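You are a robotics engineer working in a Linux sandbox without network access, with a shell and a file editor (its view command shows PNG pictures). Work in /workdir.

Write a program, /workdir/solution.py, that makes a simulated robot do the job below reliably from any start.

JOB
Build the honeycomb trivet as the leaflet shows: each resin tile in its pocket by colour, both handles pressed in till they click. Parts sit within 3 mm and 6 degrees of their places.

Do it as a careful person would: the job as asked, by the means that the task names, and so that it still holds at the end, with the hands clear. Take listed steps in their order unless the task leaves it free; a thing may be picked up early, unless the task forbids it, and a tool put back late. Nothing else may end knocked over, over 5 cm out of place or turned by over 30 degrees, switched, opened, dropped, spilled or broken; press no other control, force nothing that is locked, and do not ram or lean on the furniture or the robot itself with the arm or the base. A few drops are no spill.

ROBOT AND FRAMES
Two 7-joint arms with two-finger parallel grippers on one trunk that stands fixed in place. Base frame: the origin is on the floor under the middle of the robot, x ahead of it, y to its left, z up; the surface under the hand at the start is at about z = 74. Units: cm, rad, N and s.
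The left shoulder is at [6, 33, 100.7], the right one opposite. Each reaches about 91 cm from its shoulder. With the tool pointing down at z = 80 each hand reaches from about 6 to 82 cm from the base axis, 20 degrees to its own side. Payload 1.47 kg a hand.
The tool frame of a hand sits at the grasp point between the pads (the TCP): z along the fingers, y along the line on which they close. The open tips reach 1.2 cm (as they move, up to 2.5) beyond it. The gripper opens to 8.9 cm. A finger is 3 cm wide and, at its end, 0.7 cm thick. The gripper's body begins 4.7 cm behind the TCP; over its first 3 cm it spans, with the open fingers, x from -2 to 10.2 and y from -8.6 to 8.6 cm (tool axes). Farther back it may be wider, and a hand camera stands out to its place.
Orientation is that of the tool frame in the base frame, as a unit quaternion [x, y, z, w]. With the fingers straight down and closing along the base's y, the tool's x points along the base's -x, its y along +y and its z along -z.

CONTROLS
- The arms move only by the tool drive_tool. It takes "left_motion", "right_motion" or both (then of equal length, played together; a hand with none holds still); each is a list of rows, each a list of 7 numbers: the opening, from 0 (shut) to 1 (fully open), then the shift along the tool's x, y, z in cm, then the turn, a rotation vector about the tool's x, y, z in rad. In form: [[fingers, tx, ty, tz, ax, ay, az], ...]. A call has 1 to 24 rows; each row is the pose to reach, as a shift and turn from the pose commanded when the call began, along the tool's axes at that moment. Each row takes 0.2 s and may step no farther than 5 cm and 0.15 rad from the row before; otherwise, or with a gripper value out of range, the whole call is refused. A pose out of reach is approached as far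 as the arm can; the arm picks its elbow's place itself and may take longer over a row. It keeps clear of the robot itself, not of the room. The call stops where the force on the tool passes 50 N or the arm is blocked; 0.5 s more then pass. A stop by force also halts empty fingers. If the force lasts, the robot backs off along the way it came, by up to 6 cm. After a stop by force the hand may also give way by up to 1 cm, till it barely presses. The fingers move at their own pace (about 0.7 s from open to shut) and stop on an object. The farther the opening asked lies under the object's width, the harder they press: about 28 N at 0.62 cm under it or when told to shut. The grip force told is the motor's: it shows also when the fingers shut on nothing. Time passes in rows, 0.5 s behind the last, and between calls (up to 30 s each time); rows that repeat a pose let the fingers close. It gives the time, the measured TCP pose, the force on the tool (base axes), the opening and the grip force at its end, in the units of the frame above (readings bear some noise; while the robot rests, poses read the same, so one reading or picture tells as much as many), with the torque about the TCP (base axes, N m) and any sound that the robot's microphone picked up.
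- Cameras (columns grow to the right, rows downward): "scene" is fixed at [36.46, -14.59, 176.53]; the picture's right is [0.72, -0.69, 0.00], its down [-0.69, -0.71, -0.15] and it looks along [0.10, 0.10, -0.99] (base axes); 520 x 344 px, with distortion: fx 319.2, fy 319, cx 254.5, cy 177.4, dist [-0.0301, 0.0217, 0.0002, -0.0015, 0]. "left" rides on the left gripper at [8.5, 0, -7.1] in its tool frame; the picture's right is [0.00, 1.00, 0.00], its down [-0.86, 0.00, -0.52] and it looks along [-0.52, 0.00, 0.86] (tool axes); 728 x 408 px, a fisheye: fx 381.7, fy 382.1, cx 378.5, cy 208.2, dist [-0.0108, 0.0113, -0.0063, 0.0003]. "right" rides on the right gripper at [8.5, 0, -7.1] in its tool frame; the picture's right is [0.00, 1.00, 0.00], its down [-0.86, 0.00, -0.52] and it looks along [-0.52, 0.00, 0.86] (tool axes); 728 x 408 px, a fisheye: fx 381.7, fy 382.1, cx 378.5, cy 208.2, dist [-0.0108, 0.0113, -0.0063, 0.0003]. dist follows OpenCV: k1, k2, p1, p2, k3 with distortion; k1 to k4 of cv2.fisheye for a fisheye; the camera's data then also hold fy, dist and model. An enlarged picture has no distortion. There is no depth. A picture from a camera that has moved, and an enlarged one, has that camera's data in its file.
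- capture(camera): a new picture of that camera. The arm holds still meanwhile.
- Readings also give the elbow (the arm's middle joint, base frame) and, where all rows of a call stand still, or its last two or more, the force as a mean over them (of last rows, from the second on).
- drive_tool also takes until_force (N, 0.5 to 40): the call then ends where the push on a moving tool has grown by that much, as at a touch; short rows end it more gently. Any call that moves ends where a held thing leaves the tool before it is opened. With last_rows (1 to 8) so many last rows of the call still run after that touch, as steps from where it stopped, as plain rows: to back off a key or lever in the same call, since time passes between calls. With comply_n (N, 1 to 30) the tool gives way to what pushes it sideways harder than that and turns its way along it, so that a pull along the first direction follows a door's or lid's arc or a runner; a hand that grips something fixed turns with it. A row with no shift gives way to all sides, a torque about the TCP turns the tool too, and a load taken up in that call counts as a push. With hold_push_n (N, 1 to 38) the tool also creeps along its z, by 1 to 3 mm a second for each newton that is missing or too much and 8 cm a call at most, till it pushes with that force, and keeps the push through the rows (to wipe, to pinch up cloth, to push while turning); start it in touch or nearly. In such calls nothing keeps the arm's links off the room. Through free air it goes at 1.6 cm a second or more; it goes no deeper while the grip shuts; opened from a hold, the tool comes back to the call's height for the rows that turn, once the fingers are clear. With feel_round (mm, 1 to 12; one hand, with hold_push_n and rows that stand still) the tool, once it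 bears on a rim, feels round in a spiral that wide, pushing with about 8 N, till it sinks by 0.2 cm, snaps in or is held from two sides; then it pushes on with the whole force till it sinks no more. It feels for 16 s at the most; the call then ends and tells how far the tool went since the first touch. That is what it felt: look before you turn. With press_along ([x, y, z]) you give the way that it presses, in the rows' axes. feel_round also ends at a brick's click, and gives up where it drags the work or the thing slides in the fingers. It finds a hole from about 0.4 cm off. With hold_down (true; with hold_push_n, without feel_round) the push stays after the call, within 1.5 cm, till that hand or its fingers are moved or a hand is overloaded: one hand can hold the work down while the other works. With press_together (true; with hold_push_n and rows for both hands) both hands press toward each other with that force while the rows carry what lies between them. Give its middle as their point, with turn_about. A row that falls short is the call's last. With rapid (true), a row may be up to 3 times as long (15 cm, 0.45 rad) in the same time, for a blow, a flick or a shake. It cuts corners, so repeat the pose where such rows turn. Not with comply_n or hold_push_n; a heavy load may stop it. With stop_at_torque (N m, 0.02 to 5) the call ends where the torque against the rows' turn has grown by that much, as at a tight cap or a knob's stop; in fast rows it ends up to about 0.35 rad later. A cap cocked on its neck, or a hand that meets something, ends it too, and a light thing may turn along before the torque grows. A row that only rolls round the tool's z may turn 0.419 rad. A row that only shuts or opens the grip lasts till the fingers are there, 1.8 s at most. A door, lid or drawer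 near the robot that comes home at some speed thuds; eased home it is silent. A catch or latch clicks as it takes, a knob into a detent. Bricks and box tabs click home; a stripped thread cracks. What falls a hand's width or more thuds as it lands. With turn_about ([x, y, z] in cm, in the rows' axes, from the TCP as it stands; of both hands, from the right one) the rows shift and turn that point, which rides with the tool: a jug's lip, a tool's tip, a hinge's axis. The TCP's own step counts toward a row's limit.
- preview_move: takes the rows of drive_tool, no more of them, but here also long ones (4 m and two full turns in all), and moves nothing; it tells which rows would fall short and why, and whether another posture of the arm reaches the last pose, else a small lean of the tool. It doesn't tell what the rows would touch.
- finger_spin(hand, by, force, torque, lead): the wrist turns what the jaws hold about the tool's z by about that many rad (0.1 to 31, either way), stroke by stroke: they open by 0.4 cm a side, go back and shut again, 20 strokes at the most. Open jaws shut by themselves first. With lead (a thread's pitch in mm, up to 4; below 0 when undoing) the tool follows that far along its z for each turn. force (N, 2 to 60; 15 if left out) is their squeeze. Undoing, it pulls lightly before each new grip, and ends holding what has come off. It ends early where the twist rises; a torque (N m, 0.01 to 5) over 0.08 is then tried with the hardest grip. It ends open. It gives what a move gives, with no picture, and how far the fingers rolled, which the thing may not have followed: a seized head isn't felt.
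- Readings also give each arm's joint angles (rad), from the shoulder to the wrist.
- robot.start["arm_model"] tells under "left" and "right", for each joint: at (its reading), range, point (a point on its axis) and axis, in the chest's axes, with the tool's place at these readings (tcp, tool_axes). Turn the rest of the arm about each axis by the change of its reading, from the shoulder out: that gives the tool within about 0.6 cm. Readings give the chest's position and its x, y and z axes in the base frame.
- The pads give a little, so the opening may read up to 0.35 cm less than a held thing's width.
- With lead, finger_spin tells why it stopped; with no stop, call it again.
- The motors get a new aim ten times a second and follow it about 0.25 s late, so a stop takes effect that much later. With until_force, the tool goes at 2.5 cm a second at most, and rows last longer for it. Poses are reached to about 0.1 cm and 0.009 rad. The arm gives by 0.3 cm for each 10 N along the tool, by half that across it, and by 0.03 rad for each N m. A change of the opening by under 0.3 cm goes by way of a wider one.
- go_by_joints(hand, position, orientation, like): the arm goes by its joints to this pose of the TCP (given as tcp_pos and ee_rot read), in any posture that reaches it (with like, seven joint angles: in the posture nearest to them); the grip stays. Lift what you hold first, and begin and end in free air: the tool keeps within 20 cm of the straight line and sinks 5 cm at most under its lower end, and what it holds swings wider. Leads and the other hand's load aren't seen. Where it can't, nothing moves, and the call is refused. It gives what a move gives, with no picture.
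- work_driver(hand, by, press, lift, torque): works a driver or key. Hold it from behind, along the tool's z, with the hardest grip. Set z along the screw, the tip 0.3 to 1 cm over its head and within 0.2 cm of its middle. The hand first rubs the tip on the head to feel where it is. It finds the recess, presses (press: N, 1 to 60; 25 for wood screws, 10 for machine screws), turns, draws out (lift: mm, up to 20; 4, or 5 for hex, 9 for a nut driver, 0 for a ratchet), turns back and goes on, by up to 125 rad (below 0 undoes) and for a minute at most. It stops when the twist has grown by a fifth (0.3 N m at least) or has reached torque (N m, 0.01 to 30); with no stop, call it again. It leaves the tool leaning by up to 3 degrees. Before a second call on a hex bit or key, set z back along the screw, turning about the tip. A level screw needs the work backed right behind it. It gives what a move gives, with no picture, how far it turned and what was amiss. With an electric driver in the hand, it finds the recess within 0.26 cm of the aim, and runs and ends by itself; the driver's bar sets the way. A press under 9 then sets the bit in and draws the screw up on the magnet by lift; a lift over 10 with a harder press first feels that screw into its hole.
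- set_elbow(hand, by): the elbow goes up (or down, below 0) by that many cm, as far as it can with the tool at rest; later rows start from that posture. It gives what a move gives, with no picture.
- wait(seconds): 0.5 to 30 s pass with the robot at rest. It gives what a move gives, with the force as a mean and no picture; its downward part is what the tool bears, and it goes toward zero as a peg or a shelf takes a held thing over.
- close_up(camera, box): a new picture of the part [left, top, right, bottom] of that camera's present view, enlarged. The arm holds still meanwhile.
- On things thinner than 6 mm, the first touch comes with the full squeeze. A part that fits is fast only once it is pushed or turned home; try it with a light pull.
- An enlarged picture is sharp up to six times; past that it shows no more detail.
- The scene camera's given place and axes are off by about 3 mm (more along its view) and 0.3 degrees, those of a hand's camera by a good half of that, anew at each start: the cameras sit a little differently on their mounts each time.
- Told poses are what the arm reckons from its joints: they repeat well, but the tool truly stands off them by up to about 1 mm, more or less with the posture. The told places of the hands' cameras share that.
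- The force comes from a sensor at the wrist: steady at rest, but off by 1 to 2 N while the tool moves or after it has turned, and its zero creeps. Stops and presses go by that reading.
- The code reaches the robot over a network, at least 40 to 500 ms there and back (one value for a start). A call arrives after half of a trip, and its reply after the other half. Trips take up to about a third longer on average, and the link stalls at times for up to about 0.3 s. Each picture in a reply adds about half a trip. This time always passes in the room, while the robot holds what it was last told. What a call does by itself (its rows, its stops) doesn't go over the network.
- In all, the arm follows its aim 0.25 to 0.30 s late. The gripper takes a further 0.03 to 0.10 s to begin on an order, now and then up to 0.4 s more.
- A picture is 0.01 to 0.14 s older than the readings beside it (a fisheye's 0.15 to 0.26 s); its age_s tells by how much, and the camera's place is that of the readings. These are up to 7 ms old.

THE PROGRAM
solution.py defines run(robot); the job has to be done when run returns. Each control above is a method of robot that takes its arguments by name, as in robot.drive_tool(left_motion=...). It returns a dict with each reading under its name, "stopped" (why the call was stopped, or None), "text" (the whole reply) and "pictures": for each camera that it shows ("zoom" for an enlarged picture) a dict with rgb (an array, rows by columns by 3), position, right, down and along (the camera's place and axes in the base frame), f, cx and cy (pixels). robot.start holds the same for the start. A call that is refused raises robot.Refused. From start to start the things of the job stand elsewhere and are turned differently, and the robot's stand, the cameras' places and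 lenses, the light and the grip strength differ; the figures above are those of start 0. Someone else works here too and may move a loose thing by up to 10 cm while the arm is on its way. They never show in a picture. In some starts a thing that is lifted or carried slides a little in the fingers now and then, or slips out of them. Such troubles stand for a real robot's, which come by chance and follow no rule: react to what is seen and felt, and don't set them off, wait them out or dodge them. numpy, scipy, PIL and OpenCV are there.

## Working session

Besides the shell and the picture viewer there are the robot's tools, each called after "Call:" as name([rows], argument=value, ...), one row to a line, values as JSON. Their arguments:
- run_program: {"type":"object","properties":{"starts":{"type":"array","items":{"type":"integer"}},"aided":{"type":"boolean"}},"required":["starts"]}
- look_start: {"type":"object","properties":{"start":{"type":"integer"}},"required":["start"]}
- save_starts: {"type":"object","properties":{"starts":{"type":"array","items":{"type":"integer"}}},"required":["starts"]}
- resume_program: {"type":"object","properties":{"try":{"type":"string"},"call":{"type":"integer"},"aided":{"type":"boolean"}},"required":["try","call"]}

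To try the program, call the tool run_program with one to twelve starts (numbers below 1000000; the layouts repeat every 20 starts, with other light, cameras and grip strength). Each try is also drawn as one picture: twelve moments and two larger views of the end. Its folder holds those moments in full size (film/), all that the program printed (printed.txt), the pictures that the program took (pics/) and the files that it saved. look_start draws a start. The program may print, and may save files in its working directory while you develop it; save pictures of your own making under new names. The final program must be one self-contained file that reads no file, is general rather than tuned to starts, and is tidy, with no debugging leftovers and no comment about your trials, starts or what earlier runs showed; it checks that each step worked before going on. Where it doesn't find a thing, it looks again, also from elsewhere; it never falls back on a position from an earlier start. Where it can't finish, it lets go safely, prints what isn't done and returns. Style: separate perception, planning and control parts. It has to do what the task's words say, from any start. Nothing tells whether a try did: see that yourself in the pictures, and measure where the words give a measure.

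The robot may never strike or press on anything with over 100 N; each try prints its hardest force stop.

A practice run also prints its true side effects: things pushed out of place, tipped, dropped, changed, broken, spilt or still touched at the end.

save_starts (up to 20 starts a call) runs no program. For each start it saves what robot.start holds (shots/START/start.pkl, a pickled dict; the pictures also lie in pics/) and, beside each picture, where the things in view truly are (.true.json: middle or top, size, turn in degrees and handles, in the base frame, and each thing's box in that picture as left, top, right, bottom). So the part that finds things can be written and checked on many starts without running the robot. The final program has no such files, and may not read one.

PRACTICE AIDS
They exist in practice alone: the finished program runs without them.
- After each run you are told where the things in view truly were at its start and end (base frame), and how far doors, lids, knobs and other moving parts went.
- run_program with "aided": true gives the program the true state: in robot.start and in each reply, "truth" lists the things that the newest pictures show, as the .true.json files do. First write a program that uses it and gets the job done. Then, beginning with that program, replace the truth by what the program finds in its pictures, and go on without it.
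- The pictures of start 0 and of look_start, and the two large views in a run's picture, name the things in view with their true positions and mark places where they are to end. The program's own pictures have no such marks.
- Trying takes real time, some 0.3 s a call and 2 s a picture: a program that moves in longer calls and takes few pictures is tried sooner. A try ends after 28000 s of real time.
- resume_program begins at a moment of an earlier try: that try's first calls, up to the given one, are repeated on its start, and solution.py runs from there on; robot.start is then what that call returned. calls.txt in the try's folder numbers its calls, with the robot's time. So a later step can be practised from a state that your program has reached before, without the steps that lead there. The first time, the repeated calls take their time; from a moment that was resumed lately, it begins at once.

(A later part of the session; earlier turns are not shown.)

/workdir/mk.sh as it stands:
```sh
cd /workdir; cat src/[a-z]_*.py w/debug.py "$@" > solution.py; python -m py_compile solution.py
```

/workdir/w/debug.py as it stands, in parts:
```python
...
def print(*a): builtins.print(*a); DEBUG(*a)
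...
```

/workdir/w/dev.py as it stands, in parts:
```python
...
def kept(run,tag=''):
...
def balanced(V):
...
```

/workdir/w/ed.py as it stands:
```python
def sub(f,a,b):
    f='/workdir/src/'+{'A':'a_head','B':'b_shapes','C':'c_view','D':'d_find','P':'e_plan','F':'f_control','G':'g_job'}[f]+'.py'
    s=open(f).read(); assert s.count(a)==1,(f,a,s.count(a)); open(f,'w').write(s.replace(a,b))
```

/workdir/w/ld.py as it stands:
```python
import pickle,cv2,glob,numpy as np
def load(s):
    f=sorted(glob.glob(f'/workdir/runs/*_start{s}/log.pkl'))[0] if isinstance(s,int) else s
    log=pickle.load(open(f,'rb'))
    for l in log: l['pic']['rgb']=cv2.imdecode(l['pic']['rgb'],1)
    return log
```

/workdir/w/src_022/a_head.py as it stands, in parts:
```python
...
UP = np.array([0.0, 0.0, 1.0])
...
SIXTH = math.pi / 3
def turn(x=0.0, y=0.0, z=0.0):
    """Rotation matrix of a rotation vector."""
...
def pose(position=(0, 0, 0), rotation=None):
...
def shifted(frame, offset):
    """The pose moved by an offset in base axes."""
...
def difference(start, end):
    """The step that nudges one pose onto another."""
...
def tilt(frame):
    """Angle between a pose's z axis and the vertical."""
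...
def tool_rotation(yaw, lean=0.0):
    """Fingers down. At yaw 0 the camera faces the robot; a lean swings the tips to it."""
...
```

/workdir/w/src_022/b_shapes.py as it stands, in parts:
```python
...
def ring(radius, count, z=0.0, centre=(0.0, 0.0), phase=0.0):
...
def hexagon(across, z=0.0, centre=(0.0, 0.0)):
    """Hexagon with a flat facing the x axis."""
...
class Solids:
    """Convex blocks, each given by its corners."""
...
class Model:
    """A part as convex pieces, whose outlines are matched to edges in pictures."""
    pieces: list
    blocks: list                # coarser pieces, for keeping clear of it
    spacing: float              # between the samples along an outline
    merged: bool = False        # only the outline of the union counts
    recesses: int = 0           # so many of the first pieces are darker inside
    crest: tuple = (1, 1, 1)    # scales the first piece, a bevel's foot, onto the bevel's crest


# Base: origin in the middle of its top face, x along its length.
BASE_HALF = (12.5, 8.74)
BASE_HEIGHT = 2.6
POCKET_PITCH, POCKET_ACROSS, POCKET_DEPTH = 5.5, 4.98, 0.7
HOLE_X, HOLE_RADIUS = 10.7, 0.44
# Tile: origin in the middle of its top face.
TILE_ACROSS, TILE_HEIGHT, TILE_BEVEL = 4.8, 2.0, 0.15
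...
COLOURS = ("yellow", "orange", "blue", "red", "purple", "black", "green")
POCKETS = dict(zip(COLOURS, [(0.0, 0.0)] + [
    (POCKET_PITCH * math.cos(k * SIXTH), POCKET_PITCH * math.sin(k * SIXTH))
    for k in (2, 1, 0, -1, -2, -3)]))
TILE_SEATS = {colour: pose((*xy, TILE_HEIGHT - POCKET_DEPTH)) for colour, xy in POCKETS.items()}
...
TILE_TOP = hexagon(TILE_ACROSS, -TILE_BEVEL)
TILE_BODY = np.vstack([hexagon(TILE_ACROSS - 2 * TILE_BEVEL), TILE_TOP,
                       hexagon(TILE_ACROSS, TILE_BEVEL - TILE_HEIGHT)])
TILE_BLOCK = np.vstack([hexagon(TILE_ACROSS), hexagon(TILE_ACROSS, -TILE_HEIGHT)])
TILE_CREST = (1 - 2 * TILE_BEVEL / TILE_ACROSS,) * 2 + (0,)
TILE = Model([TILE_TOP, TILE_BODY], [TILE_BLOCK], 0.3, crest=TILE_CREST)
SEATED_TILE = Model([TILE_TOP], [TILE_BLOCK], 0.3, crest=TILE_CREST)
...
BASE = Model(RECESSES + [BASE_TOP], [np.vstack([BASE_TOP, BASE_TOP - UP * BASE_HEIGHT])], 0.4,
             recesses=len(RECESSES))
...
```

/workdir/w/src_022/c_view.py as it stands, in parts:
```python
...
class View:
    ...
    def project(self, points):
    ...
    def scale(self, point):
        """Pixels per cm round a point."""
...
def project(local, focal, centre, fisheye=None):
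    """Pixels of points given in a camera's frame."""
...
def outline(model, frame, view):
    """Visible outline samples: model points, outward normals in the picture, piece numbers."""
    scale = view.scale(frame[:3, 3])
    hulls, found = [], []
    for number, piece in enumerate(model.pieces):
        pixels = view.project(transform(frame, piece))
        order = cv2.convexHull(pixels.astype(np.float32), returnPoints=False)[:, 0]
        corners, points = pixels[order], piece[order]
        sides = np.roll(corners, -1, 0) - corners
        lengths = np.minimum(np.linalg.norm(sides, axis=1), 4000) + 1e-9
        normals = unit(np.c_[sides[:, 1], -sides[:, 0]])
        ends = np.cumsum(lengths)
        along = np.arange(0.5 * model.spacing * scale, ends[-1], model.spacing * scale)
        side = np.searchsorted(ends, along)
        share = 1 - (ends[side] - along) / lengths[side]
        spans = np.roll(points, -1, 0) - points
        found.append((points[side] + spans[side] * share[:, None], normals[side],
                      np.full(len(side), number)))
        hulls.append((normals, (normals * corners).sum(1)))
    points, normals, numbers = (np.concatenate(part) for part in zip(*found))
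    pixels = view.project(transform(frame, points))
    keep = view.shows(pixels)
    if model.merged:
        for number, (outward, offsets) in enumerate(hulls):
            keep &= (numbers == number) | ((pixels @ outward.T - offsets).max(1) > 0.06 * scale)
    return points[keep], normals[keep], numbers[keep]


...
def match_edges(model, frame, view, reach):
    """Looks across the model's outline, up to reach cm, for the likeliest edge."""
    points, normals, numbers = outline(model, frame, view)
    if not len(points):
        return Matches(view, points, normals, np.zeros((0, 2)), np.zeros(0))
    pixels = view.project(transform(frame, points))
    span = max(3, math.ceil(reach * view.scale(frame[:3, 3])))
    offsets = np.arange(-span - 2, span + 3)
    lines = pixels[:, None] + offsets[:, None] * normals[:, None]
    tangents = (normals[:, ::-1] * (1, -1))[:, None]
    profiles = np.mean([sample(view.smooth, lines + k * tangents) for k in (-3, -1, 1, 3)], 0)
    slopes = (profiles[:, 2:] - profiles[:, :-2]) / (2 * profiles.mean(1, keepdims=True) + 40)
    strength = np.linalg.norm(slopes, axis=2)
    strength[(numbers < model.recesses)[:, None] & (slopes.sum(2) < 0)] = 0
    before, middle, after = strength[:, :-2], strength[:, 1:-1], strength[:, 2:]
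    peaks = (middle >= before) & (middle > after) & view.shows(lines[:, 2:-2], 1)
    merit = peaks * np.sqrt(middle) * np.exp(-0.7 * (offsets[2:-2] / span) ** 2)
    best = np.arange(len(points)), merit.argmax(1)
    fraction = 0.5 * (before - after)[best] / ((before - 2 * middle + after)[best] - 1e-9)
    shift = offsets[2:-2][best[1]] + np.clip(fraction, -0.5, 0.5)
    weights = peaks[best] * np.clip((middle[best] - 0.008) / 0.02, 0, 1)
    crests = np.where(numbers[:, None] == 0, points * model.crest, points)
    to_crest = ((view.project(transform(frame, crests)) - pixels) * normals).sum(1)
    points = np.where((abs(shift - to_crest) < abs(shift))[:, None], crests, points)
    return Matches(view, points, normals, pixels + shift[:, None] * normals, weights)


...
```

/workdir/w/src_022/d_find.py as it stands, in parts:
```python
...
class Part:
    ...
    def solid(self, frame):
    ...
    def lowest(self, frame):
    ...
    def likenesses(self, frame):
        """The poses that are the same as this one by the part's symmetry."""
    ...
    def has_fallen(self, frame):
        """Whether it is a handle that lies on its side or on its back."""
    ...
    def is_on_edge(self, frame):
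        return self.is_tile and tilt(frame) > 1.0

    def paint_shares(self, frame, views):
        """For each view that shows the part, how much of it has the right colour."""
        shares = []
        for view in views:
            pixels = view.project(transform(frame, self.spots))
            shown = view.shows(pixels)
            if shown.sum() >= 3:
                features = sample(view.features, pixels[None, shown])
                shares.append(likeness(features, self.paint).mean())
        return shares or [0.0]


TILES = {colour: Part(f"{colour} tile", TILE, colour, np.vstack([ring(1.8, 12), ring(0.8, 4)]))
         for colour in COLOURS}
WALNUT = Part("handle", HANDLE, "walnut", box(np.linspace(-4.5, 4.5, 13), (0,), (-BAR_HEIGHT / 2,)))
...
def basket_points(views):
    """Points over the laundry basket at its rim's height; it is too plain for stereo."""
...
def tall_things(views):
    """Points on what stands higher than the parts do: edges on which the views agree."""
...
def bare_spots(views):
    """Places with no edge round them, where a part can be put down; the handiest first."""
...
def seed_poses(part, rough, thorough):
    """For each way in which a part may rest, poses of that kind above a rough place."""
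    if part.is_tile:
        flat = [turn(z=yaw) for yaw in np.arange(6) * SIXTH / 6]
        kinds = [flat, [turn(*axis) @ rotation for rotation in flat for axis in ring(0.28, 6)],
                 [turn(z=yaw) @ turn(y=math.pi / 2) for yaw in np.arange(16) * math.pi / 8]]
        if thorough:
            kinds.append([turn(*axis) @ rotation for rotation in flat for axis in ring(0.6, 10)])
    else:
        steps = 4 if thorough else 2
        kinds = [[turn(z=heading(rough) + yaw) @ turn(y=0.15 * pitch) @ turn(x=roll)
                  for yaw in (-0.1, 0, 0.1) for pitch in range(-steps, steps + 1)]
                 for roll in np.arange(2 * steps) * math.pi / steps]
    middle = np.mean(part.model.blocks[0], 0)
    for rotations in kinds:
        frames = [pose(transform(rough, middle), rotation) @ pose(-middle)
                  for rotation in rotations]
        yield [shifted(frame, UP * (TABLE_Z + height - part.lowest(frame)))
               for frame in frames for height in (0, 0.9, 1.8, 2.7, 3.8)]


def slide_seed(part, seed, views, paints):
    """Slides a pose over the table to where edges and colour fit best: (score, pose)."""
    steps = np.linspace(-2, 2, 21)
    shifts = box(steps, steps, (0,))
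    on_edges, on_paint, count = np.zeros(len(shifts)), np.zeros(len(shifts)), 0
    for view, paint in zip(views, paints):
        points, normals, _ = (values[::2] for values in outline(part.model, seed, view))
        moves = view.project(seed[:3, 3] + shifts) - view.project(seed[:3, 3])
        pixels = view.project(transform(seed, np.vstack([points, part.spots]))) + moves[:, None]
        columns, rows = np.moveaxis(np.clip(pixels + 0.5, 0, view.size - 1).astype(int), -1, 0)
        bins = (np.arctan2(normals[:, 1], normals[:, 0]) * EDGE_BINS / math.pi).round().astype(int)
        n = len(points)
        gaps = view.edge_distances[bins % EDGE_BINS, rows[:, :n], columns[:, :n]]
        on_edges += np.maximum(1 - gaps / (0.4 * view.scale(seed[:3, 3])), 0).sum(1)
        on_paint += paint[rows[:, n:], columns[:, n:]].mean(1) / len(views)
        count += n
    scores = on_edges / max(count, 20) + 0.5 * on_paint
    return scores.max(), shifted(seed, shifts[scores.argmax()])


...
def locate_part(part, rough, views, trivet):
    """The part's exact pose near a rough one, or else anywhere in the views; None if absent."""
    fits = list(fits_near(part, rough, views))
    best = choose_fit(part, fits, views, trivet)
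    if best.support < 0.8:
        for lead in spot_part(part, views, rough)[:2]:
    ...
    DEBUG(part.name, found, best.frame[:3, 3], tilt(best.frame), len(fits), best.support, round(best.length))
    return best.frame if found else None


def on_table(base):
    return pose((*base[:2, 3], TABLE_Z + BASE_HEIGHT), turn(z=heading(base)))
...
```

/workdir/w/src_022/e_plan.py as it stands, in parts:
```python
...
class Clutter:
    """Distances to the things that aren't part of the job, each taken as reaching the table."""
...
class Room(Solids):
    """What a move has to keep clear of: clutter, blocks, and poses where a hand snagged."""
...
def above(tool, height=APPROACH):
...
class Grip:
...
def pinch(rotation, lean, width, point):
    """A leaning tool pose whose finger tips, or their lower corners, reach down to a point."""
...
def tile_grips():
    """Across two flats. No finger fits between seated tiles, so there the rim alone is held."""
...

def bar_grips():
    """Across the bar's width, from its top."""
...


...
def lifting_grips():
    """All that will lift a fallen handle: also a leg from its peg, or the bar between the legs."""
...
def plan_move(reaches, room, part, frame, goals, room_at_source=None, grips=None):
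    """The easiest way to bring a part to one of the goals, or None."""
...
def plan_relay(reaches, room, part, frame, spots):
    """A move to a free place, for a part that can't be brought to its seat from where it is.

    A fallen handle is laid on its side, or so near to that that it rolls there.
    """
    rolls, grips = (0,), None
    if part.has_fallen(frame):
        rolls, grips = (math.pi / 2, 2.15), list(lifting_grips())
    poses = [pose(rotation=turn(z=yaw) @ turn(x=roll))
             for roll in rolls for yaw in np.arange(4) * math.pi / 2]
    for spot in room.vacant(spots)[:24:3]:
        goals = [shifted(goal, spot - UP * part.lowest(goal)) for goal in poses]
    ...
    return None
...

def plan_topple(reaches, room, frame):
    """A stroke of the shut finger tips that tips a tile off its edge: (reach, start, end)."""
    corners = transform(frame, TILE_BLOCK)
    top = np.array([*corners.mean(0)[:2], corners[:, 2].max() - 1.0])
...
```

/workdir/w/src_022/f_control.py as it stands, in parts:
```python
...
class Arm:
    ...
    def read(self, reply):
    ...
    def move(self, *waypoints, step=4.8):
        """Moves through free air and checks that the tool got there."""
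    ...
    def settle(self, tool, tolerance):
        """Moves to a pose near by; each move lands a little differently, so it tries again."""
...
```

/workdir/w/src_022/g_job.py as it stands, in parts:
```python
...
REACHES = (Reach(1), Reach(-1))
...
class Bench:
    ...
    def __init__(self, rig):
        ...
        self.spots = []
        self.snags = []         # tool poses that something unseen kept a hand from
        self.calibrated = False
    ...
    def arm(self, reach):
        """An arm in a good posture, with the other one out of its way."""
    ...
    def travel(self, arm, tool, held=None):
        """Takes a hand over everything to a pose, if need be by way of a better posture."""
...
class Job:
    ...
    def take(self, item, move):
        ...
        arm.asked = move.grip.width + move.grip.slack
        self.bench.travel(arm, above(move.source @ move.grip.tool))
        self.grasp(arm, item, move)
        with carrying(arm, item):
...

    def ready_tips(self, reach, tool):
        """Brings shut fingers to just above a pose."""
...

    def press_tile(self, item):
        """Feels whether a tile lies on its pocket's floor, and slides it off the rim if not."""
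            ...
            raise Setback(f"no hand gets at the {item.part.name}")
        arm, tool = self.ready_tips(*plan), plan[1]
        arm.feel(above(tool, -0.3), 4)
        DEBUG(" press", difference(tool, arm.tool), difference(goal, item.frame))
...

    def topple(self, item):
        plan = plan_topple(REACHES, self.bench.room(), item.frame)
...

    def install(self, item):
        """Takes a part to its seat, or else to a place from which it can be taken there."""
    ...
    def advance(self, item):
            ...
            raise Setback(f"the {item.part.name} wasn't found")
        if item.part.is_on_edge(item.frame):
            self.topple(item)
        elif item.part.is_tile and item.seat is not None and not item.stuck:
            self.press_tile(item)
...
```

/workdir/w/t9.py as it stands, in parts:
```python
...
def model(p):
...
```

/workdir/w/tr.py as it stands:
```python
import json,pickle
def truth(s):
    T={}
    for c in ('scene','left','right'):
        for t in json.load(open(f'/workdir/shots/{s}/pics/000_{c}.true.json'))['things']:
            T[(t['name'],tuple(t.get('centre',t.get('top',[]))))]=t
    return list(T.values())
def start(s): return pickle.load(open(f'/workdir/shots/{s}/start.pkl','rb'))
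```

View /workdir/w/m.png

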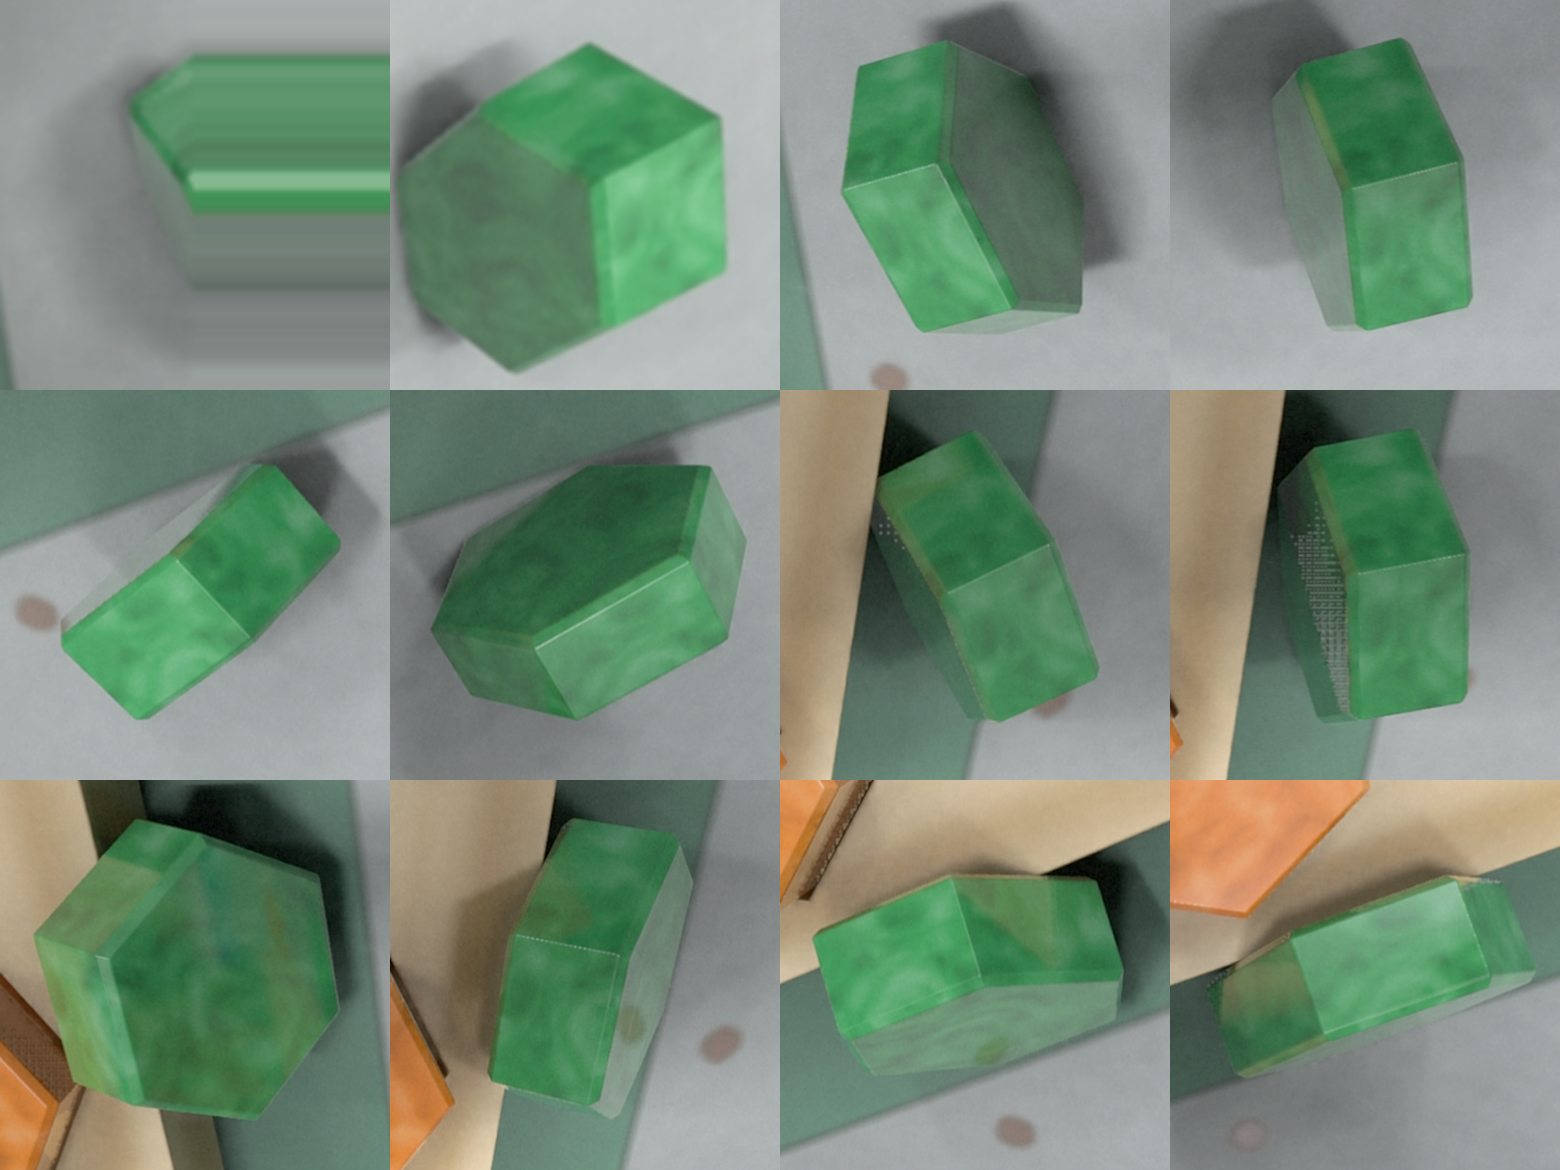

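```bash
cd /workdir; cat > w/e1.py <<'EOF'
import re
def sub(f,a,b):
    s=open(f).read(); assert s.count(a)==1,(f,a,s.count(a)); open(f,'w').write(s.replace(a,b))
B,C,D,E,G=['/workdir/src/'+n for n in ('b_shapes.py','c_view.py','d_find.py','e_plan.py','g_job.py')]
sub(B,"""    crest: tuple = (1, 1, 1)    # scales the first piece, a bevel's foot, onto the bevel's crest
""","""    crest: tuple = (1, 1, 1)    # scales the first piece, a bevel's foot, onto the bevel's crest
    flip: np.ndarray = None     # swaps top and underside, if they are alike

    def facing(self, frame, eye):
        \"\"\"The flip, or no move at all: whichever turns the top toward an eye.\"\"\"
        behind = (self.flip is not None
                  and (eye - frame[:3, 3]) @ frame[:3, 2] < self.flip[2, 3] / 2)
        return self.flip if behind else np.eye(4)
""")
sub(B,"""TILE_BODY = np.vstack([hexagon(TILE_ACROSS - 2 * TILE_BEVEL), TILE_TOP,
                       hexagon(TILE_ACROSS, TILE_BEVEL - TILE_HEIGHT)])
""","""TILE_FLIP = pose(-UP * TILE_HEIGHT, turn(x=math.pi))
TILE_CAP = np.vstack([hexagon(TILE_ACROSS - 2 * TILE_BEVEL), TILE_TOP])
TILE_BODY = np.vstack([TILE_CAP, transform(TILE_FLIP, TILE_CAP)])
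""")
sub(B,"TILE = Model([TILE_TOP, TILE_BODY], [TILE_BLOCK], 0.3, crest=TILE_CREST)","TILE = Model([TILE_TOP, TILE_BODY], [TILE_BLOCK], 0.3, crest=TILE_CREST, flip=TILE_FLIP)")
sub(C,"""    scale = view.scale(frame[:3, 3])
    hulls, found = [], []
    for number, piece in enumerate(model.pieces):
""","""    scale, side_up = view.scale(frame[:3, 3]), model.facing(frame, view.frame[:3, 3])
    hulls, found = [], []
    for number, piece in enumerate(transform(side_up, piece) for piece in model.pieces):
""")
sub(C,"""    crests = np.where(numbers[:, None] == 0, points * model.crest, points)
""","""    face = model.facing(frame, view.frame[:3, 3])[:3, 3]
    crests = np.where(numbers[:, None] == 0, points * model.crest + face, points)
""")
sub(D,"""    def paint_shares(self, frame, views):
        \"\"\"For each view that shows the part, how much of it has the right colour.\"\"\"
        shares = []
        for view in views:
            pixels = view.project(transform(frame, self.spots))
""","""    def spots_toward(self, frame, view):
        return transform(self.model.facing(frame, view.frame[:3, 3]), self.spots)

    def paint_shares(self, frame, views):
        \"\"\"For each view that shows the part, how much of it has the right colour.\"\"\"
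        shares = []
        for view in views:
            pixels = view.project(transform(frame, self.spots_toward(frame, view)))
""")
sub(D,"""        kinds = [flat, [turn(*axis) @ rotation for rotation in flat for axis in ring(0.28, 6)],
                 [turn(z=yaw) @ turn(y=math.pi / 2) for yaw in np.arange(16) * math.pi / 8]]
        if thorough:
            kinds.append([turn(*axis) @ rotation for rotation in flat for axis in ring(0.6, 10)])
""","""        yaws = np.arange(24) * math.pi / 12
        kinds = [flat, [turn(*axis) @ rotation for rotation in flat for axis in ring(0.28, 6)],
                 [turn(z=yaw) @ turn(y=math.pi / 2) for yaw in yaws[:12]]]
        if thorough:
            kinds += [[turn(*axis) @ rotation for rotation in flat for axis in ring(0.6, 10)],
                      [turn(z=yaw) @ turn(y=slant) for yaw in yaws for slant in (0.9, 1.2)]]
""")
sub(D,"""        pixels = view.project(transform(seed, np.vstack([points, part.spots]))) + moves[:, None]
""","""        marks = np.vstack([points, part.spots_toward(seed, view)])
        pixels = view.project(transform(seed, marks)) + moves[:, None]
""")
sub(D,"""    return best.frame if found else None


def on_table""","""    side_up = part.model.facing(best.frame, best.frame[:3, 3] + 1000 * UP)
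    return best.frame @ side_up if found else None


def on_table""")
sub(E,'''def bar_grips():''','''def edge_grips():
    """Across the thickness of a tile that stands on its edge."""
    for yaw, lean in itertools.product((math.pi / 2, -math.pi / 2), (0.0, 0.26, -0.26, SIXTH / 2)):
        rotation = turn(z=lean) @ turn(y=math.pi / 2) @ tool_rotation(yaw)
        for depth, slack, cost in ((1.6, 1.6, 0.0), (0.9, 0.8, 0.5)):
            point = -UP * TILE_HEIGHT / 2 - rotation[:, 2] * (TILE_ACROSS / 2 - depth)
            yield Grip(pinch(rotation, 0.0, TILE_HEIGHT, point), TILE_HEIGHT, slack,
                       cost + abs(lean))


def bar_grips():''')
sub(E,'''    A fallen handle is laid on its side, or so near to that that it rolls there.
    """
    rolls, grips = (0,), None
    if part.has_fallen(frame):
        rolls, grips = (math.pi / 2, 2.15), list(lifting_grips())
    poses = [pose(rotation=turn(z=yaw) @ turn(x=roll))
             for roll in rolls for yaw in np.arange(4) * math.pi / 2]
''','''    A fallen handle is laid on its side, or so near to that that it rolls there. A tile that
    stands on its edge is let go at such a slant that it tips onto its face.
    """
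    slants, grips = [np.eye(3)], None
    if part.has_fallen(frame):
        slants, grips = [turn(x=math.pi / 2), turn(x=2.15)], list(lifting_grips())
    elif part.is_on_edge(frame):
        slants, grips = [np.eye(3), turn(y=0.95)], [*edge_grips(), *tile_grips()]
    poses = [pose(rotation=turn(z=yaw) @ slant)
             for slant in slants for yaw in np.arange(4) * math.pi / 2]
''')
s=open(E).read(); i=s.index('\n\ndef plan_topple'); open(E,'w').write(s[:i])
s=open(G).read(); i=s.index('    def topple'); j=s.index('    def install'); open(G,'w').write(s[:i]+s[j:])
sub(G,"""        if item.part.is_on_edge(item.frame):
            self.topple(item)
        elif item.part.is_tile and""","""        if item.part.is_tile and""")
s=open(G).read(); i=s.index('    def ready_tips'); j=s.index('    def press_tile'); open(G,'w').write(s[:i]+s[j:])
sub(G,"""        arm, tool = self.ready_tips(*plan), plan[1]
""","""        arm, tool = self.bench.arm(plan[0]), plan[1]
        arm.asked = 0.0
        self.bench.travel(arm, above(tool))
        arm.settle(above(tool, 1.2), 0.15)
""")
sub(G,"""        self.bench.travel(arm, above(move.source @ move.grip.tool))
        self.grasp""","""        tool = move.source @ move.grip.tool
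        try:
            self.bench.travel(arm, above(tool))
        except FellShort:
            self.bench.snags.append(tool)
            raise
        self.grasp""")
sub(G,"# tool poses that something unseen kept a hand from","# tool poses that a hand failed to get to")
EOF
python w/e1.py; tail -5 src/e_plan.py; cd w; python t35.py
```

```text
        grip = Grip(pose(rotation=tool_rotation(0, lean)) @ inverse(pose(corner)), 0, 0, abs(lean))
        cost, frame = best_frame(reach, room, frames, grip, 0.0, 0.2)
        if frame is not None:
            options.append((cost + 2 * grip.cost, reach, frame @ grip.tool))
    return min(options, key=lambda option: option[0])[1:] if options else None
[42.145 -8.465 76.599]
380 [38.262 -2.207 77.885] False [39.763 -3.638 76.375] tilt 0.00 sup 0.79 len 66 low 75.36 [0. 0.] 5s
434 [34.016  8.472 76.032] False [34.177  8.687 76.485] tilt 1.57 sup 0.94 len 54 low 74.07 [0.09 0.  ] 2s
448 [33.877  9.764 76.35 ] True [35.144  5.402 76.422] tilt 1.57 sup 0.85 len 54 low 74.02 [0.38 0.81] 5s
455 [35.432  4.634 76.244] True [35.159  5.428 76.374] tilt 1.57 sup 0.88 len 56 low 73.97 [0.1 1. ] 2s
467 [34.848  6.272 76.5  ] True [36.319  2.353 76.422] tilt 1.57 sup 0.83 len 54 low 74.01 [0.73 0.53] 5s
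474 [36.838  1.47  76.389] True [36.322  2.34  76.468] tilt 1.57 sup 0.96 len 54 low 74.07 [0.61 0.85] 2s
486 [35.831  3.233 76.528] True [36.666  2.26  76.414] tilt 1.57 sup 0.79 len 55 low 74.01 [0.29 0.28] 5s
539 [36.583  2.186 76.192] True [36.698  2.279 76.437] tilt 1.57 sup 0.94 len 55 low 74.03 [0.38 0.56] 2s
551 [36.34   3.19  76.675] True [37.016  1.457 76.44 ] tilt 1.57 sup 0.70 len 54 low 74.02 [0.81 0.  ] 5s
564 [36.922  2.605 76.383] True [37.282  1.434 76.485] tilt 0.92 sup 0.66 len 56 low 73.97 [0.74 0.24] 5s
615 [37.164  1.439 76.157] True [37.288  1.505 76.559] tilt 0.99 sup 0.90 len 58 low 74.00 [0.86 0.06] 6s
676 [37.224  1.61  75.91 ] False [37.233  1.761 76.588] tilt 1.64 sup 0.47 len 58 low 74.11 [0.8  0.59] 6s
```

View /workdir/w/m.png

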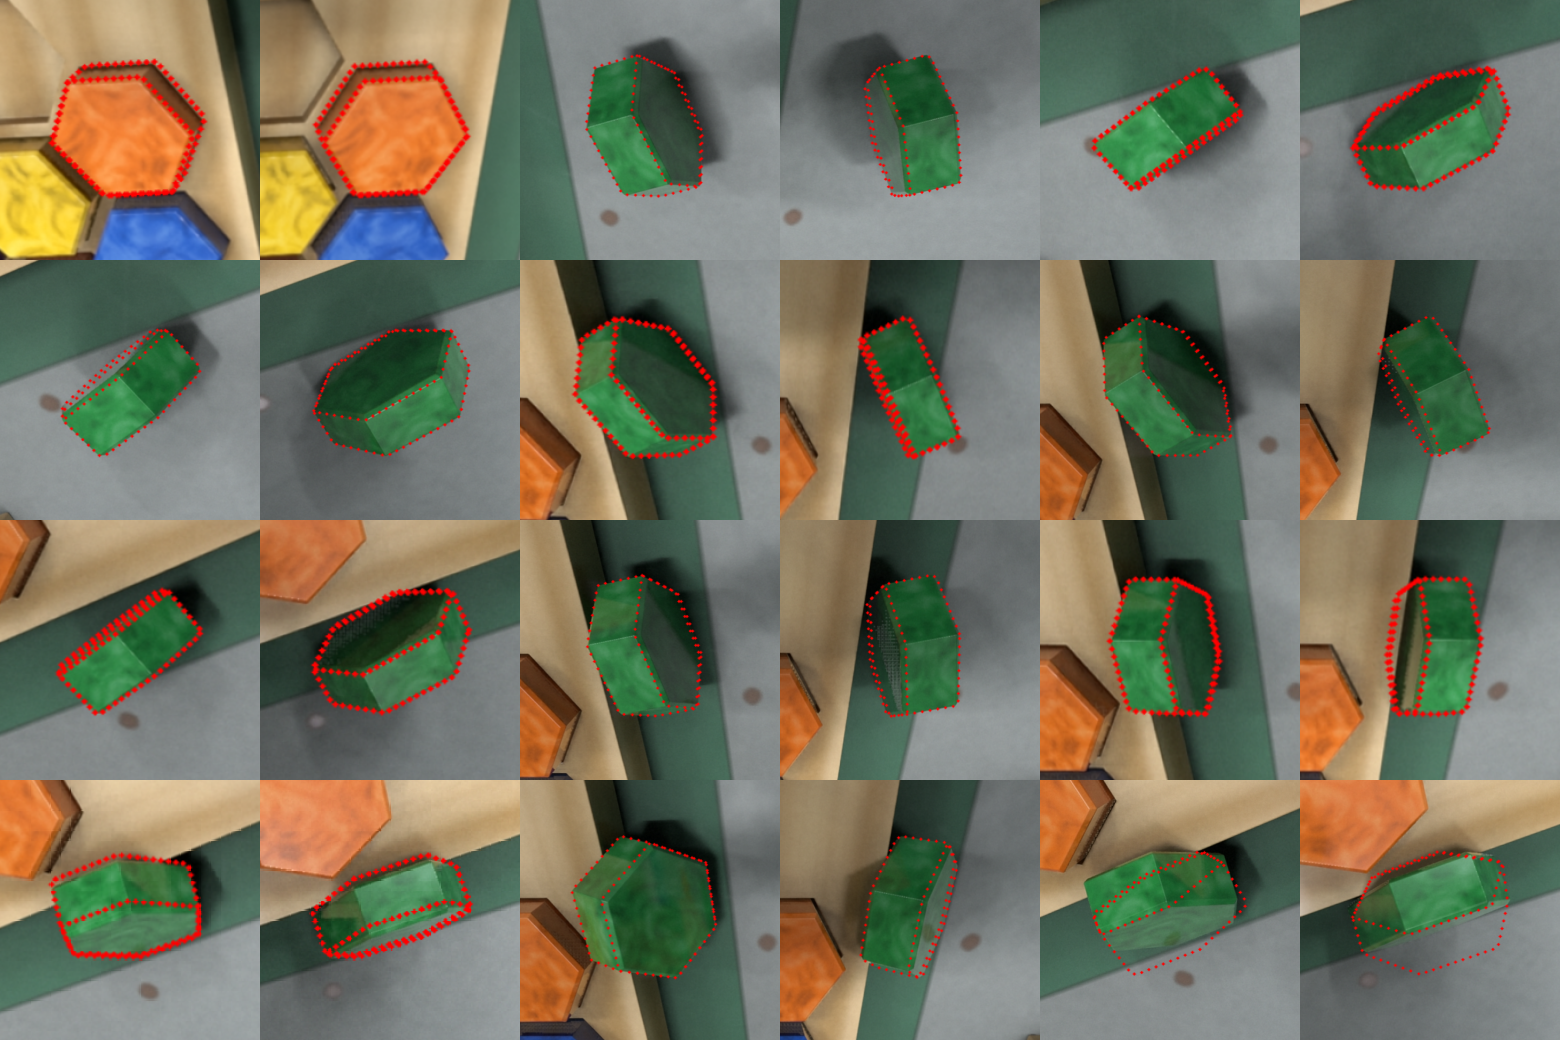

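```bash
cd /workdir; cat > w/e2.py <<'EOF'
exec(open('/workdir/w/e1.py').read().split("sub(B,")[0])
sub(D,"""    def spots_toward(self, frame, view):
        return transform(self.model.facing(frame, view.frame[:3, 3]), self.spots)
""","""    def spots_at(self, frame):
        \"\"\"A standing tile's faces mirror the table, so its paint is read on its upper sides.\"\"\"
        if self.is_on_edge(frame):
            return TILE_SIDES[transform(frame, TILE_SIDES)[:, 2].argsort()[-16:]]
        return self.spots
""")
sub(D,"self.spots_toward(frame, view)","self.spots_at(frame)")
sub(D,"part.spots_toward(seed, view)","part.spots_at(seed)")
sub(D,"self.is_tile and tilt(frame) > 1.0","self.is_tile and tilt(frame) > 0.8")
sub(B,"TILE_CREST = (","TILE_SIDES = np.vstack([ring(TILE_ACROSS / 2, 24, -share * TILE_HEIGHT) for share in (0.3, 0.7)])\nTILE_CREST = (")
EOF
python w/e2.py; cd w; python t35.py
```

```text
[42.145 -8.465 76.599]
380 [38.262 -2.207 77.885] False [39.763 -3.638 76.375] tilt 0.00 sup 0.79 len 66 low 75.36 [0. 0.] 5s
434 [34.016  8.472 76.032] True [34.18   8.689 76.484] tilt 1.57 sup 0.95 len 54 low 74.08 [0.91 1.  ] 2s
448 [33.877  9.764 76.35 ] True [35.144  5.402 76.422] tilt 1.57 sup 0.85 len 54 low 74.02 [1.   0.91] 5s
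455 [35.432  4.634 76.244] True [35.165  5.412 76.397] tilt 1.57 sup 0.89 len 56 low 73.99 [1.   0.88] 2s
467 [34.848  6.272 76.5  ] True [36.319  2.353 76.422] tilt 1.57 sup 0.83 len 54 low 74.01 [0.88 1.  ] 5s
474 [36.838  1.47  76.389] True [36.322  2.34  76.468] tilt 1.57 sup 0.95 len 54 low 74.07 [0.88 1.  ] 2s
486 [35.831  3.233 76.528] True [36.666  2.26  76.413] tilt 1.57 sup 0.79 len 55 low 74.01 [1.   0.96] 5s
539 [36.583  2.186 76.192] True [36.698  2.279 76.437] tilt 1.57 sup 0.94 len 55 low 74.03 [0.95 1.  ] 2s
551 [36.34   3.19  76.675] True [37.02   1.454 76.439] tilt 1.57 sup 0.69 len 54 low 74.04 [1. 1.] 6s
564 [36.922  2.605 76.383] True [37.269  1.543 76.505] tilt 0.97 sup 0.70 len 55 low 73.93 [0.91 0.93] 5s
615 [37.164  1.439 76.157] True [37.288  1.505 76.559] tilt 0.99 sup 0.90 len 58 low 74.00 [0.49 0.99] 5s
676 [37.224  1.61  75.91 ] True [37.278  1.492 76.498] tilt 1.00 sup 0.79 len 54 low 73.93 [0.91 0.94] 5s
```

```bash
cd /workdir/w; cat > t37.py <<'EOF'
import dev, os
from dev import *
log=[]
dev.DEBUG=lambda *a: log.append(a)
n=0
for r in sorted(glob.glob('/workdir/runs/01[6-9]*')):
    r=os.path.basename(r)
    C=[(int(f.split('/')[-1][1:4]),f) for f in sorted(glob.glob(f'/workdir/runs/{r}/k*_check.pkl'))]
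    if not C: continue
    for k in kept(r,'exam'):
        if k['part']=='handle': continue
        o=k['frame']; m0=int(k['file'][1:4])
        c=pickle.load(open(([f for m,f in C if m<m0] or [C[0][1]])[-1],'rb')); base=c['base']
        seats=[(nm,s) for nm,s in c['seats'] if nm!=k['part']] if C[0][0]<m0 else []
        part=TILES[k['part'].split()[0]]
        tv=Solids([transform(base,BASE.blocks[0])-UP*POCKET_DEPTH]+[b for nm,s in seats for b in (WALNUT if nm=='handle' else TILES['red']).solid(base@s)])
        f=locate_part(part,k['rough'],k['views'],tv); a=log[-1]; n+=1
        d=None if f is None or o is None else min(np.abs(difference(l,f)).max() for l in part.likenesses(o))
        if (f is None)!=(o is None) or (d or 0)>0.06:
            print(r,k['file'][:4],a[0],a[1],a[2].round(2),'tilt %.2f n %d sup %.2f len %d'%a[3:],'old',o is not None,d,flush=True)
print('done',n)
EOF
OMP_NUM_THREADS=1 nohup python t37.py > a.out 2>&1 &
cat > t38.py <<'EOF'
from dev import *
import collections
rng=np.random.default_rng(0)
for r in ('019_start437','019_start436','019_start434'):
    V=balanced(kept(r,'survey')[0]['views']); cl=Clutter(np.vstack([basket_points(V),tall_things(V)])); spots=bare_spots(V)
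    base=pickle.load(open(sorted(glob.glob(f'/workdir/runs/{r}/k*_check.pkl'))[0],'rb'))['base']
    for kind in ('table','beside','lean','pocket','top')*3:
        n=rng.integers(1,7); part=TILES[COLOURS[n]]
        blocks=[transform(base,BASE.blocks[0])]+[transform(base@TILE_SEATS[c],TILE_BLOCK) for c in COLOURS[:n]]
        room=Room(cl,blocks)
        def stand(x,y,z,yaw,sl=math.pi/2):
            f=base@pose((x,y,0),turn(z=yaw)@turn(y=sl))@pose((0,0,1)); return shifted(f,UP*(z-part.lowest(f)))
        s=rng.choice([-1,1])
        if kind=='table': f=stand(rng.uniform(-10,10),s*rng.uniform(12,16),74,rng.uniform(0,6))
        if kind=='beside': f=stand(rng.uniform(-10,10),s*9.85,74,math.pi/2)
        if kind=='lean':
            sl=rng.uniform(0.7,1.2); f=stand(rng.uniform(-10,10),s*(8.74+2.6/math.tan(sl)-2.4*math.cos(sl)+math.sin(sl)),74,s*math.pi/2,sl)
        if kind=='pocket': f=stand(*POCKETS[COLOURS[n]],75.9,rng.uniform(0,6))
        if kind=='top': f=stand(0,0,77.9,rng.uniform(0,6))
        t=time.time(); m=plan_move(REACHES,room,part,f,[base@TILE_SEATS[part.paint]]); how='direct'
        if not m: m=plan_relay(REACHES,room,part,f,spots); how='relay'
        if not m: print(r,kind,n,'NONE',f[:3,3]); continue
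        print(r,kind,n,f[:3,3].round(0),'tilt %.2f'%tilt(f),how,'w',m.grip.width,'lean %.2f -> %.2f goal tilt %.2f cost %.1f'%(math.pi-tilt(m.source@m.grip.tool),math.pi-tilt(m.goal@m.grip.tool),tilt(m.goal),m.cost),m.goal[:3,3].round(0),'%.1fs'%(time.time()-t),flush=True)
EOF
python t38.py
```

```text
019_start437 table 6 [38.  4. 76.] tilt 1.57 relay w 2.0 lean 0.00 -> 0.62 goal tilt 0.95 cost 0.0 [36. 10. 78.] 0.1s
019_start437 beside 2 [50.  2. 76.] tilt 1.57 relay w 2.0 lean 0.00 -> 0.62 goal tilt 0.95 cost 0.0 [36. 10. 78.] 0.0s
019_start437 lean 4 [43.  2. 77.] tilt 1.06 direct w 4.8 lean 0.56 -> 0.66 goal tilt 0.00 cost 1.0 [ 45. -13.  78.] 0.1s
019_start437 pocket 4 [ 45. -14.  78.] tilt 1.57 relay w 2.0 lean 0.00 -> 0.62 goal tilt 0.95 cost 0.0 [36. 10. 78.] 0.0s
019_start437 top 5 [43. -9. 80.] tilt 1.57 relay w 2.0 lean 0.00 -> 0.62 goal tilt 0.95 cost 0.0 [36. 10. 78.] 0.1s
019_start437 table 4 [ 47. -22.  76.] tilt 1.57 relay w 2.0 lean 0.00 -> 0.62 goal tilt 0.95 cost 0.0 [36. 10. 78.] 0.1s
019_start437 beside 1 [38.  2. 76.] tilt 1.57 relay w 2.0 lean 0.00 -> 0.62 goal tilt 0.95 cost 0.0 [36. 10. 78.] 0.0s
019_start437 lean 3 [ 35. -20.  77.] tilt 0.71 direct w 4.8 lean 0.40 -> 0.42 goal tilt 0.00 cost 0.9 [48. -8. 78.] 0.1s
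019_start437 pocket 1 [39. -4. 78.] tilt 1.57 relay w 2.0 lean 0.00 -> 0.62 goal tilt 0.95 cost 0.0 [36. 10. 78.] 0.0s
019_start437 top 2 [41. -8. 80.] tilt 1.57 relay w 2.0 lean 0.00 -> 0.62 goal tilt 0.95 cost 0.0 [36. 10. 78.] 0.1s
019_start437 table 3 [51.  6. 76.] tilt 1.57 relay w 2.0 lean 0.00 -> 0.62 goal tilt 0.95 cost 0.0 [36. 10. 78.] 0.0s
019_start437 beside 6 [40.  2. 76.] tilt 1.57 relay w 2.0 lean 0.00 -> 0.62 goal tilt 0.95 cost 1.1 [36. 10. 78.] 0.1s
019_start437 lean 6 [ 43. -19.  77.] tilt 1.06 direct w 4.8 lean 0.81 -> 0.30 goal tilt 0.00 cost 4.4 [37. -9. 78.] 0.2s
019_start437 pocket 3 [47. -8. 78.] tilt 1.57 relay w 2.0 lean 0.00 -> 0.62 goal tilt 0.95 cost 0.0 [36. 10. 78.] 0.0s
019_start437 top 5 [43. -9. 80.] tilt 1.57 relay w 2.0 lean 0.00 -> 0.62 goal tilt 0.95 cost 0.0 [36. 10. 78.] 0.1s
019_start436 table 4 [73.  0. 76.] tilt 1.57 relay w 2.0 lean 0.79 -> 0.67 goal tilt 0.95 cost 0.3 [42.  0. 78.] 0.1s
019_start436 beside 4 [68. -2. 76.] tilt 1.57 relay w 2.0 lean 0.00 -> 0.62 goal tilt 0.95 cost 0.7 [42.  0. 78.] 0.1s
019_start436 lean 2 [48.  2. 77.] tilt 0.81 direct w 4.8 lean 0.69 -> 0.15 goal tilt 0.00 cost 0.6 [54.  2. 78.] 0.1s
019_start436 pocket 1 [55. -3. 78.] tilt 1.57 relay w 2.0 lean 0.00 -> 0.62 goal tilt 0.95 cost 0.0 [42.  0. 78.] 0.0s
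019_start436 top 3 [58. -0. 80.] tilt 1.57 relay w 2.0 lean 0.00 -> 0.62 goal tilt 0.95 cost 0.0 [42.  0. 78.] 0.1s
019_start436 table 5 [45. -9. 76.] tilt 1.57 relay w 2.0 lean 0.00 -> 0.62 goal tilt 0.95 cost 0.0 [42.  0. 78.] 0.1s
019_start436 beside 6 [68.  6. 76.] tilt 1.57 relay w 2.0 lean 0.00 -> 0.62 goal tilt 0.95 cost 0.2 [42.  0. 78.] 0.1s
019_start436 lean 5 NONE [70.313 -2.108 77.09 ]
019_start436 pocket 6 [59. -5. 78.] tilt 1.57 relay w 2.0 lean 0.00 -> 0.62 goal tilt 0.95 cost 0.0 [42.  0. 78.] 0.1s
019_start436 top 4 [58. -1. 80.] tilt 1.57 relay w 2.0 lean 0.00 -> 0.62 goal tilt 0.95 cost 0.0 [42.  0. 78.] 0.1s
019_start436 table 6 [43. -7. 76.] tilt 1.57 relay w 2.0 lean 0.00 -> 0.62 goal tilt 0.95 cost 0.0 [42.  0. 78.] 0.1s
019_start436 beside 4 [68.  2. 76.] tilt 1.57 relay w 2.0 lean 0.00 -> 0.62 goal tilt 0.95 cost 0.7 [42.  0. 78.] 0.1s
019_start436 lean 5 [48.  8. 77.] tilt 0.92 direct w 4.8 lean 0.58 -> 0.42 goal tilt 0.00 cost 0.7 [64. -3. 78.] 0.1s
019_start436 pocket 2 [54.  1. 78.] tilt 1.57 relay w 2.0 lean 0.00 -> 0.62 goal tilt 0.95 cost 0.0 [42.  0. 78.] 0.0s
019_start436 top 6 [59.  1. 80.] tilt 1.57 relay w 2.0 lean 0.00 -> 0.62 goal tilt 0.95 cost 0.0 [42.  0. 78.] 0.1s
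019_start434 table 4 [46. -7. 76.] tilt 1.57 relay w 2.0 lean 0.00 -> 0.62 goal tilt 0.95 cost 0.0 [ 38. -16.  78.] 0.1s
019_start434 beside 3 [39. -2. 76.] tilt 1.57 relay w 2.0 lean 0.00 -> 0.62 goal tilt 0.95 cost 0.2 [ 38. -16.  78.] 0.0s
019_start434 lean 1 [41. 19. 77.] tilt 1.07 direct w 4.8 lean 0.56 -> 0.66 goal tilt 0.00 cost 1.0 [47.  4. 78.] 0.0s
019_start434 pocket 6 [49.  8. 78.] tilt 1.57 relay w 2.0 lean 0.00 -> 0.62 goal tilt 0.95 cost 0.0 [ 38. -16.  78.] 0.1s
019_start434 top 1 [44.  9. 80.] tilt 1.57 relay w 2.0 lean 0.00 -> 0.62 goal tilt 0.95 cost 0.0 [ 38. -16.  78.] 0.1s
019_start434 table 5 [53. -7. 76.] tilt 1.57 relay w 2.0 lean 0.00 -> 0.62 goal tilt 0.95 cost 0.0 [ 38. -16.  78.] 0.1s
019_start434 beside 5 [52. -2. 76.] tilt 1.57 relay w 2.0 lean 0.00 -> 0.62 goal tilt 0.95 cost 0.0 [ 38. -16.  78.] 0.1s
019_start434 lean 4 [38. -2. 77.] tilt 1.14 direct w 4.8 lean 0.63 -> 0.66 goal tilt 0.00 cost 1.4 [42. 13. 78.] 0.0s
019_start434 pocket 2 [42.  3. 78.] tilt 1.57 relay w 2.0 lean 0.00 -> 0.62 goal tilt 0.95 cost 0.0 [ 38. -16.  78.] 0.0s
019_start434 top 6 [44.  9. 80.] tilt 1.57 relay w 2.0 lean 0.00 -> 0.62 goal tilt 0.95 cost 0.0 [ 38. -16.  78.] 0.1s
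019_start434 table 6 [43. 23. 76.] tilt 1.57 relay w 2.0 lean 0.00 -> 0.62 goal tilt 0.95 cost 0.0 [ 38. -16.  78.] 0.1s
019_start434 beside 5 [40. 17. 76.] tilt 1.57 relay w 2.0 lean 0.26 -> 0.67 goal tilt 0.95 cost 0.8 [ 38. -16.  78.] 0.1s
019_start434 lean 2 [40. -3. 77.] tilt 0.71 direct w 4.8 lean 0.71 -> 0.00 goal tilt 0.00 cost 0.4 [42.  4. 78.] 0.1s
019_start434 pocket 2 [42.  5. 78.] tilt 1.57 relay w 2.0 lean 0.00 -> 0.62 goal tilt 0.95 cost 0.0 [ 38. -16.  78.] 0.0s
019_start434 top 1 [44.  9. 80.] tilt 1.57 relay w 2.0 lean 0.00 -> 0.62 goal tilt 0.95 cost 0.0 [ 38. -16.  78.] 0.1s
```

```bash
cd /workdir; sh mk.sh; cat w/a.out
```

```text
016_start204 k013 yellow tile True [53.12 15.2  76.89] tilt 0.01 n 84 sup 0.94 len 70 old False None
```

Call:
resume_program(try="022_start3377", call=339)

```text
start 3377: the program crashed; ended at 620 s after 0 calls; force stops 0; side effects: none; picture: runs/023_start3377/film.png
truly, at the start (base frame, cm): trivet base middle [42.2, -8.5, 75.3], turned 1.0 degrees; red resin tile middle [67.8, 7.1, 75.5], turned 9.0 degrees; blue resin tile middle [57.3, -25.2, 75.9], turned -76.0 degrees; orange resin tile middle [45.9, 26.2, 75.7], turned 163.0 degrees; green resin tile middle [43.0, 13.6, 75.5], turned -47.0 degrees; black resin tile middle [66.0, -25.2, 75.9], turned -107.0 degrees; purple resin tile middle [52.7, -32.4, 75.9], turned -86.0 degrees; yellow resin tile middle [58.2, 16.2, 75.9], turned 138.0 degrees; walnut handle middle [61.8, 22.0, 77.1], turned -90.0 degrees; walnut handle middle [61.8, -34.0, 77.1], turned -90.0 degrees; four-tile board middle [57.3, 17.5, 74.9], turned -90.0 degrees; orange t-shirt middle [60.3, 38.3, 77.1], its own corners (two of the hem, then the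 upper outer ends) [[57.0, 37.3, 74.7], [59.9, 36.8, 74.1], [66.5, 29.9, 74.1], [57.9, 48.2, 74.2]], the middle of its top edge [65.0, 41.0, 74.2], 21% lying open; three-tile board middle [57.3, -29.5, 74.9], turned -90.0 degrees
truly, at the end (base frame, cm): trivet base middle [42.2, -8.5, 75.3], turned 1.0 degrees; red resin tile middle [47.7, -8.5, 76.9], turned 61.0 degrees; blue resin tile middle [44.9, -3.6, 76.9], turned 1.0 degrees; orange resin tile middle [39.4, -3.8, 76.9], turned -179.0 degrees; green resin tile middle [34.2, 8.6, 76.4], turned 111.0 degrees; black resin tile middle [39.6, -13.2, 76.9], turned 1.0 degrees; purple resin tile middle [45.0, -13.2, 76.9], turned -180.0 degrees; yellow resin tile middle [42.3, -8.5, 76.9], turned 121.0 degrees; walnut handle middle [61.8, 22.0, 77.1], turned -90.0 degrees; walnut handle middle [61.8, -34.0, 77.1], turned -90.0 degrees; jig jaw middle [49.2, 56.6, 74.6], turned 90.0 degrees; jig jaw middle [57.5, 57.4, 74.6], turned -90.0 degrees; three-tile board middle [57.3, -29.5, 74.9], turned -90.0 degrees; orange t-shirt middle [60.3, 38.3, 77.1], its own corners (two of the hem, then the upper outer ends) [[57.0, 37.3, 74.7], [59.9, 36.8, 74.1], [66.5, 29.9, 74.1], [57.9, 48.2, 74.2]], the middle of its top edge [65.0, 41.0, 74.2], 21% lying open; clamp knob middle [65.0, 57.0, 75.0], turned 90.0 degrees; four-tile board middle [57.3, 17.5, 74.9], turned -90.0 degrees
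Traceback (most recent call last):
  File "solution.py", line 1992, in run
    job = Job(robot)
  File "solution.py", line 1721, in __init__
    self.rig = Rig(robot)
               ~~~^^^^^^^
  File "solution.py", line 1308, in __init__
    self.arms = [Arm(self, "left", Reach(1)), Arm(self, "right", Reach(-1))]
                 ~~~^^^^^^^^^^^^^^^^^^^^^^^^
  File "solution.py", line 1340, in __init__
    self.lens = View(rig.robot.start["pictures"][side])
                     ~~~~~~~~~~~~~~~~~~~~~~~~~~~^^^^^^
KeyError: 'left'
```

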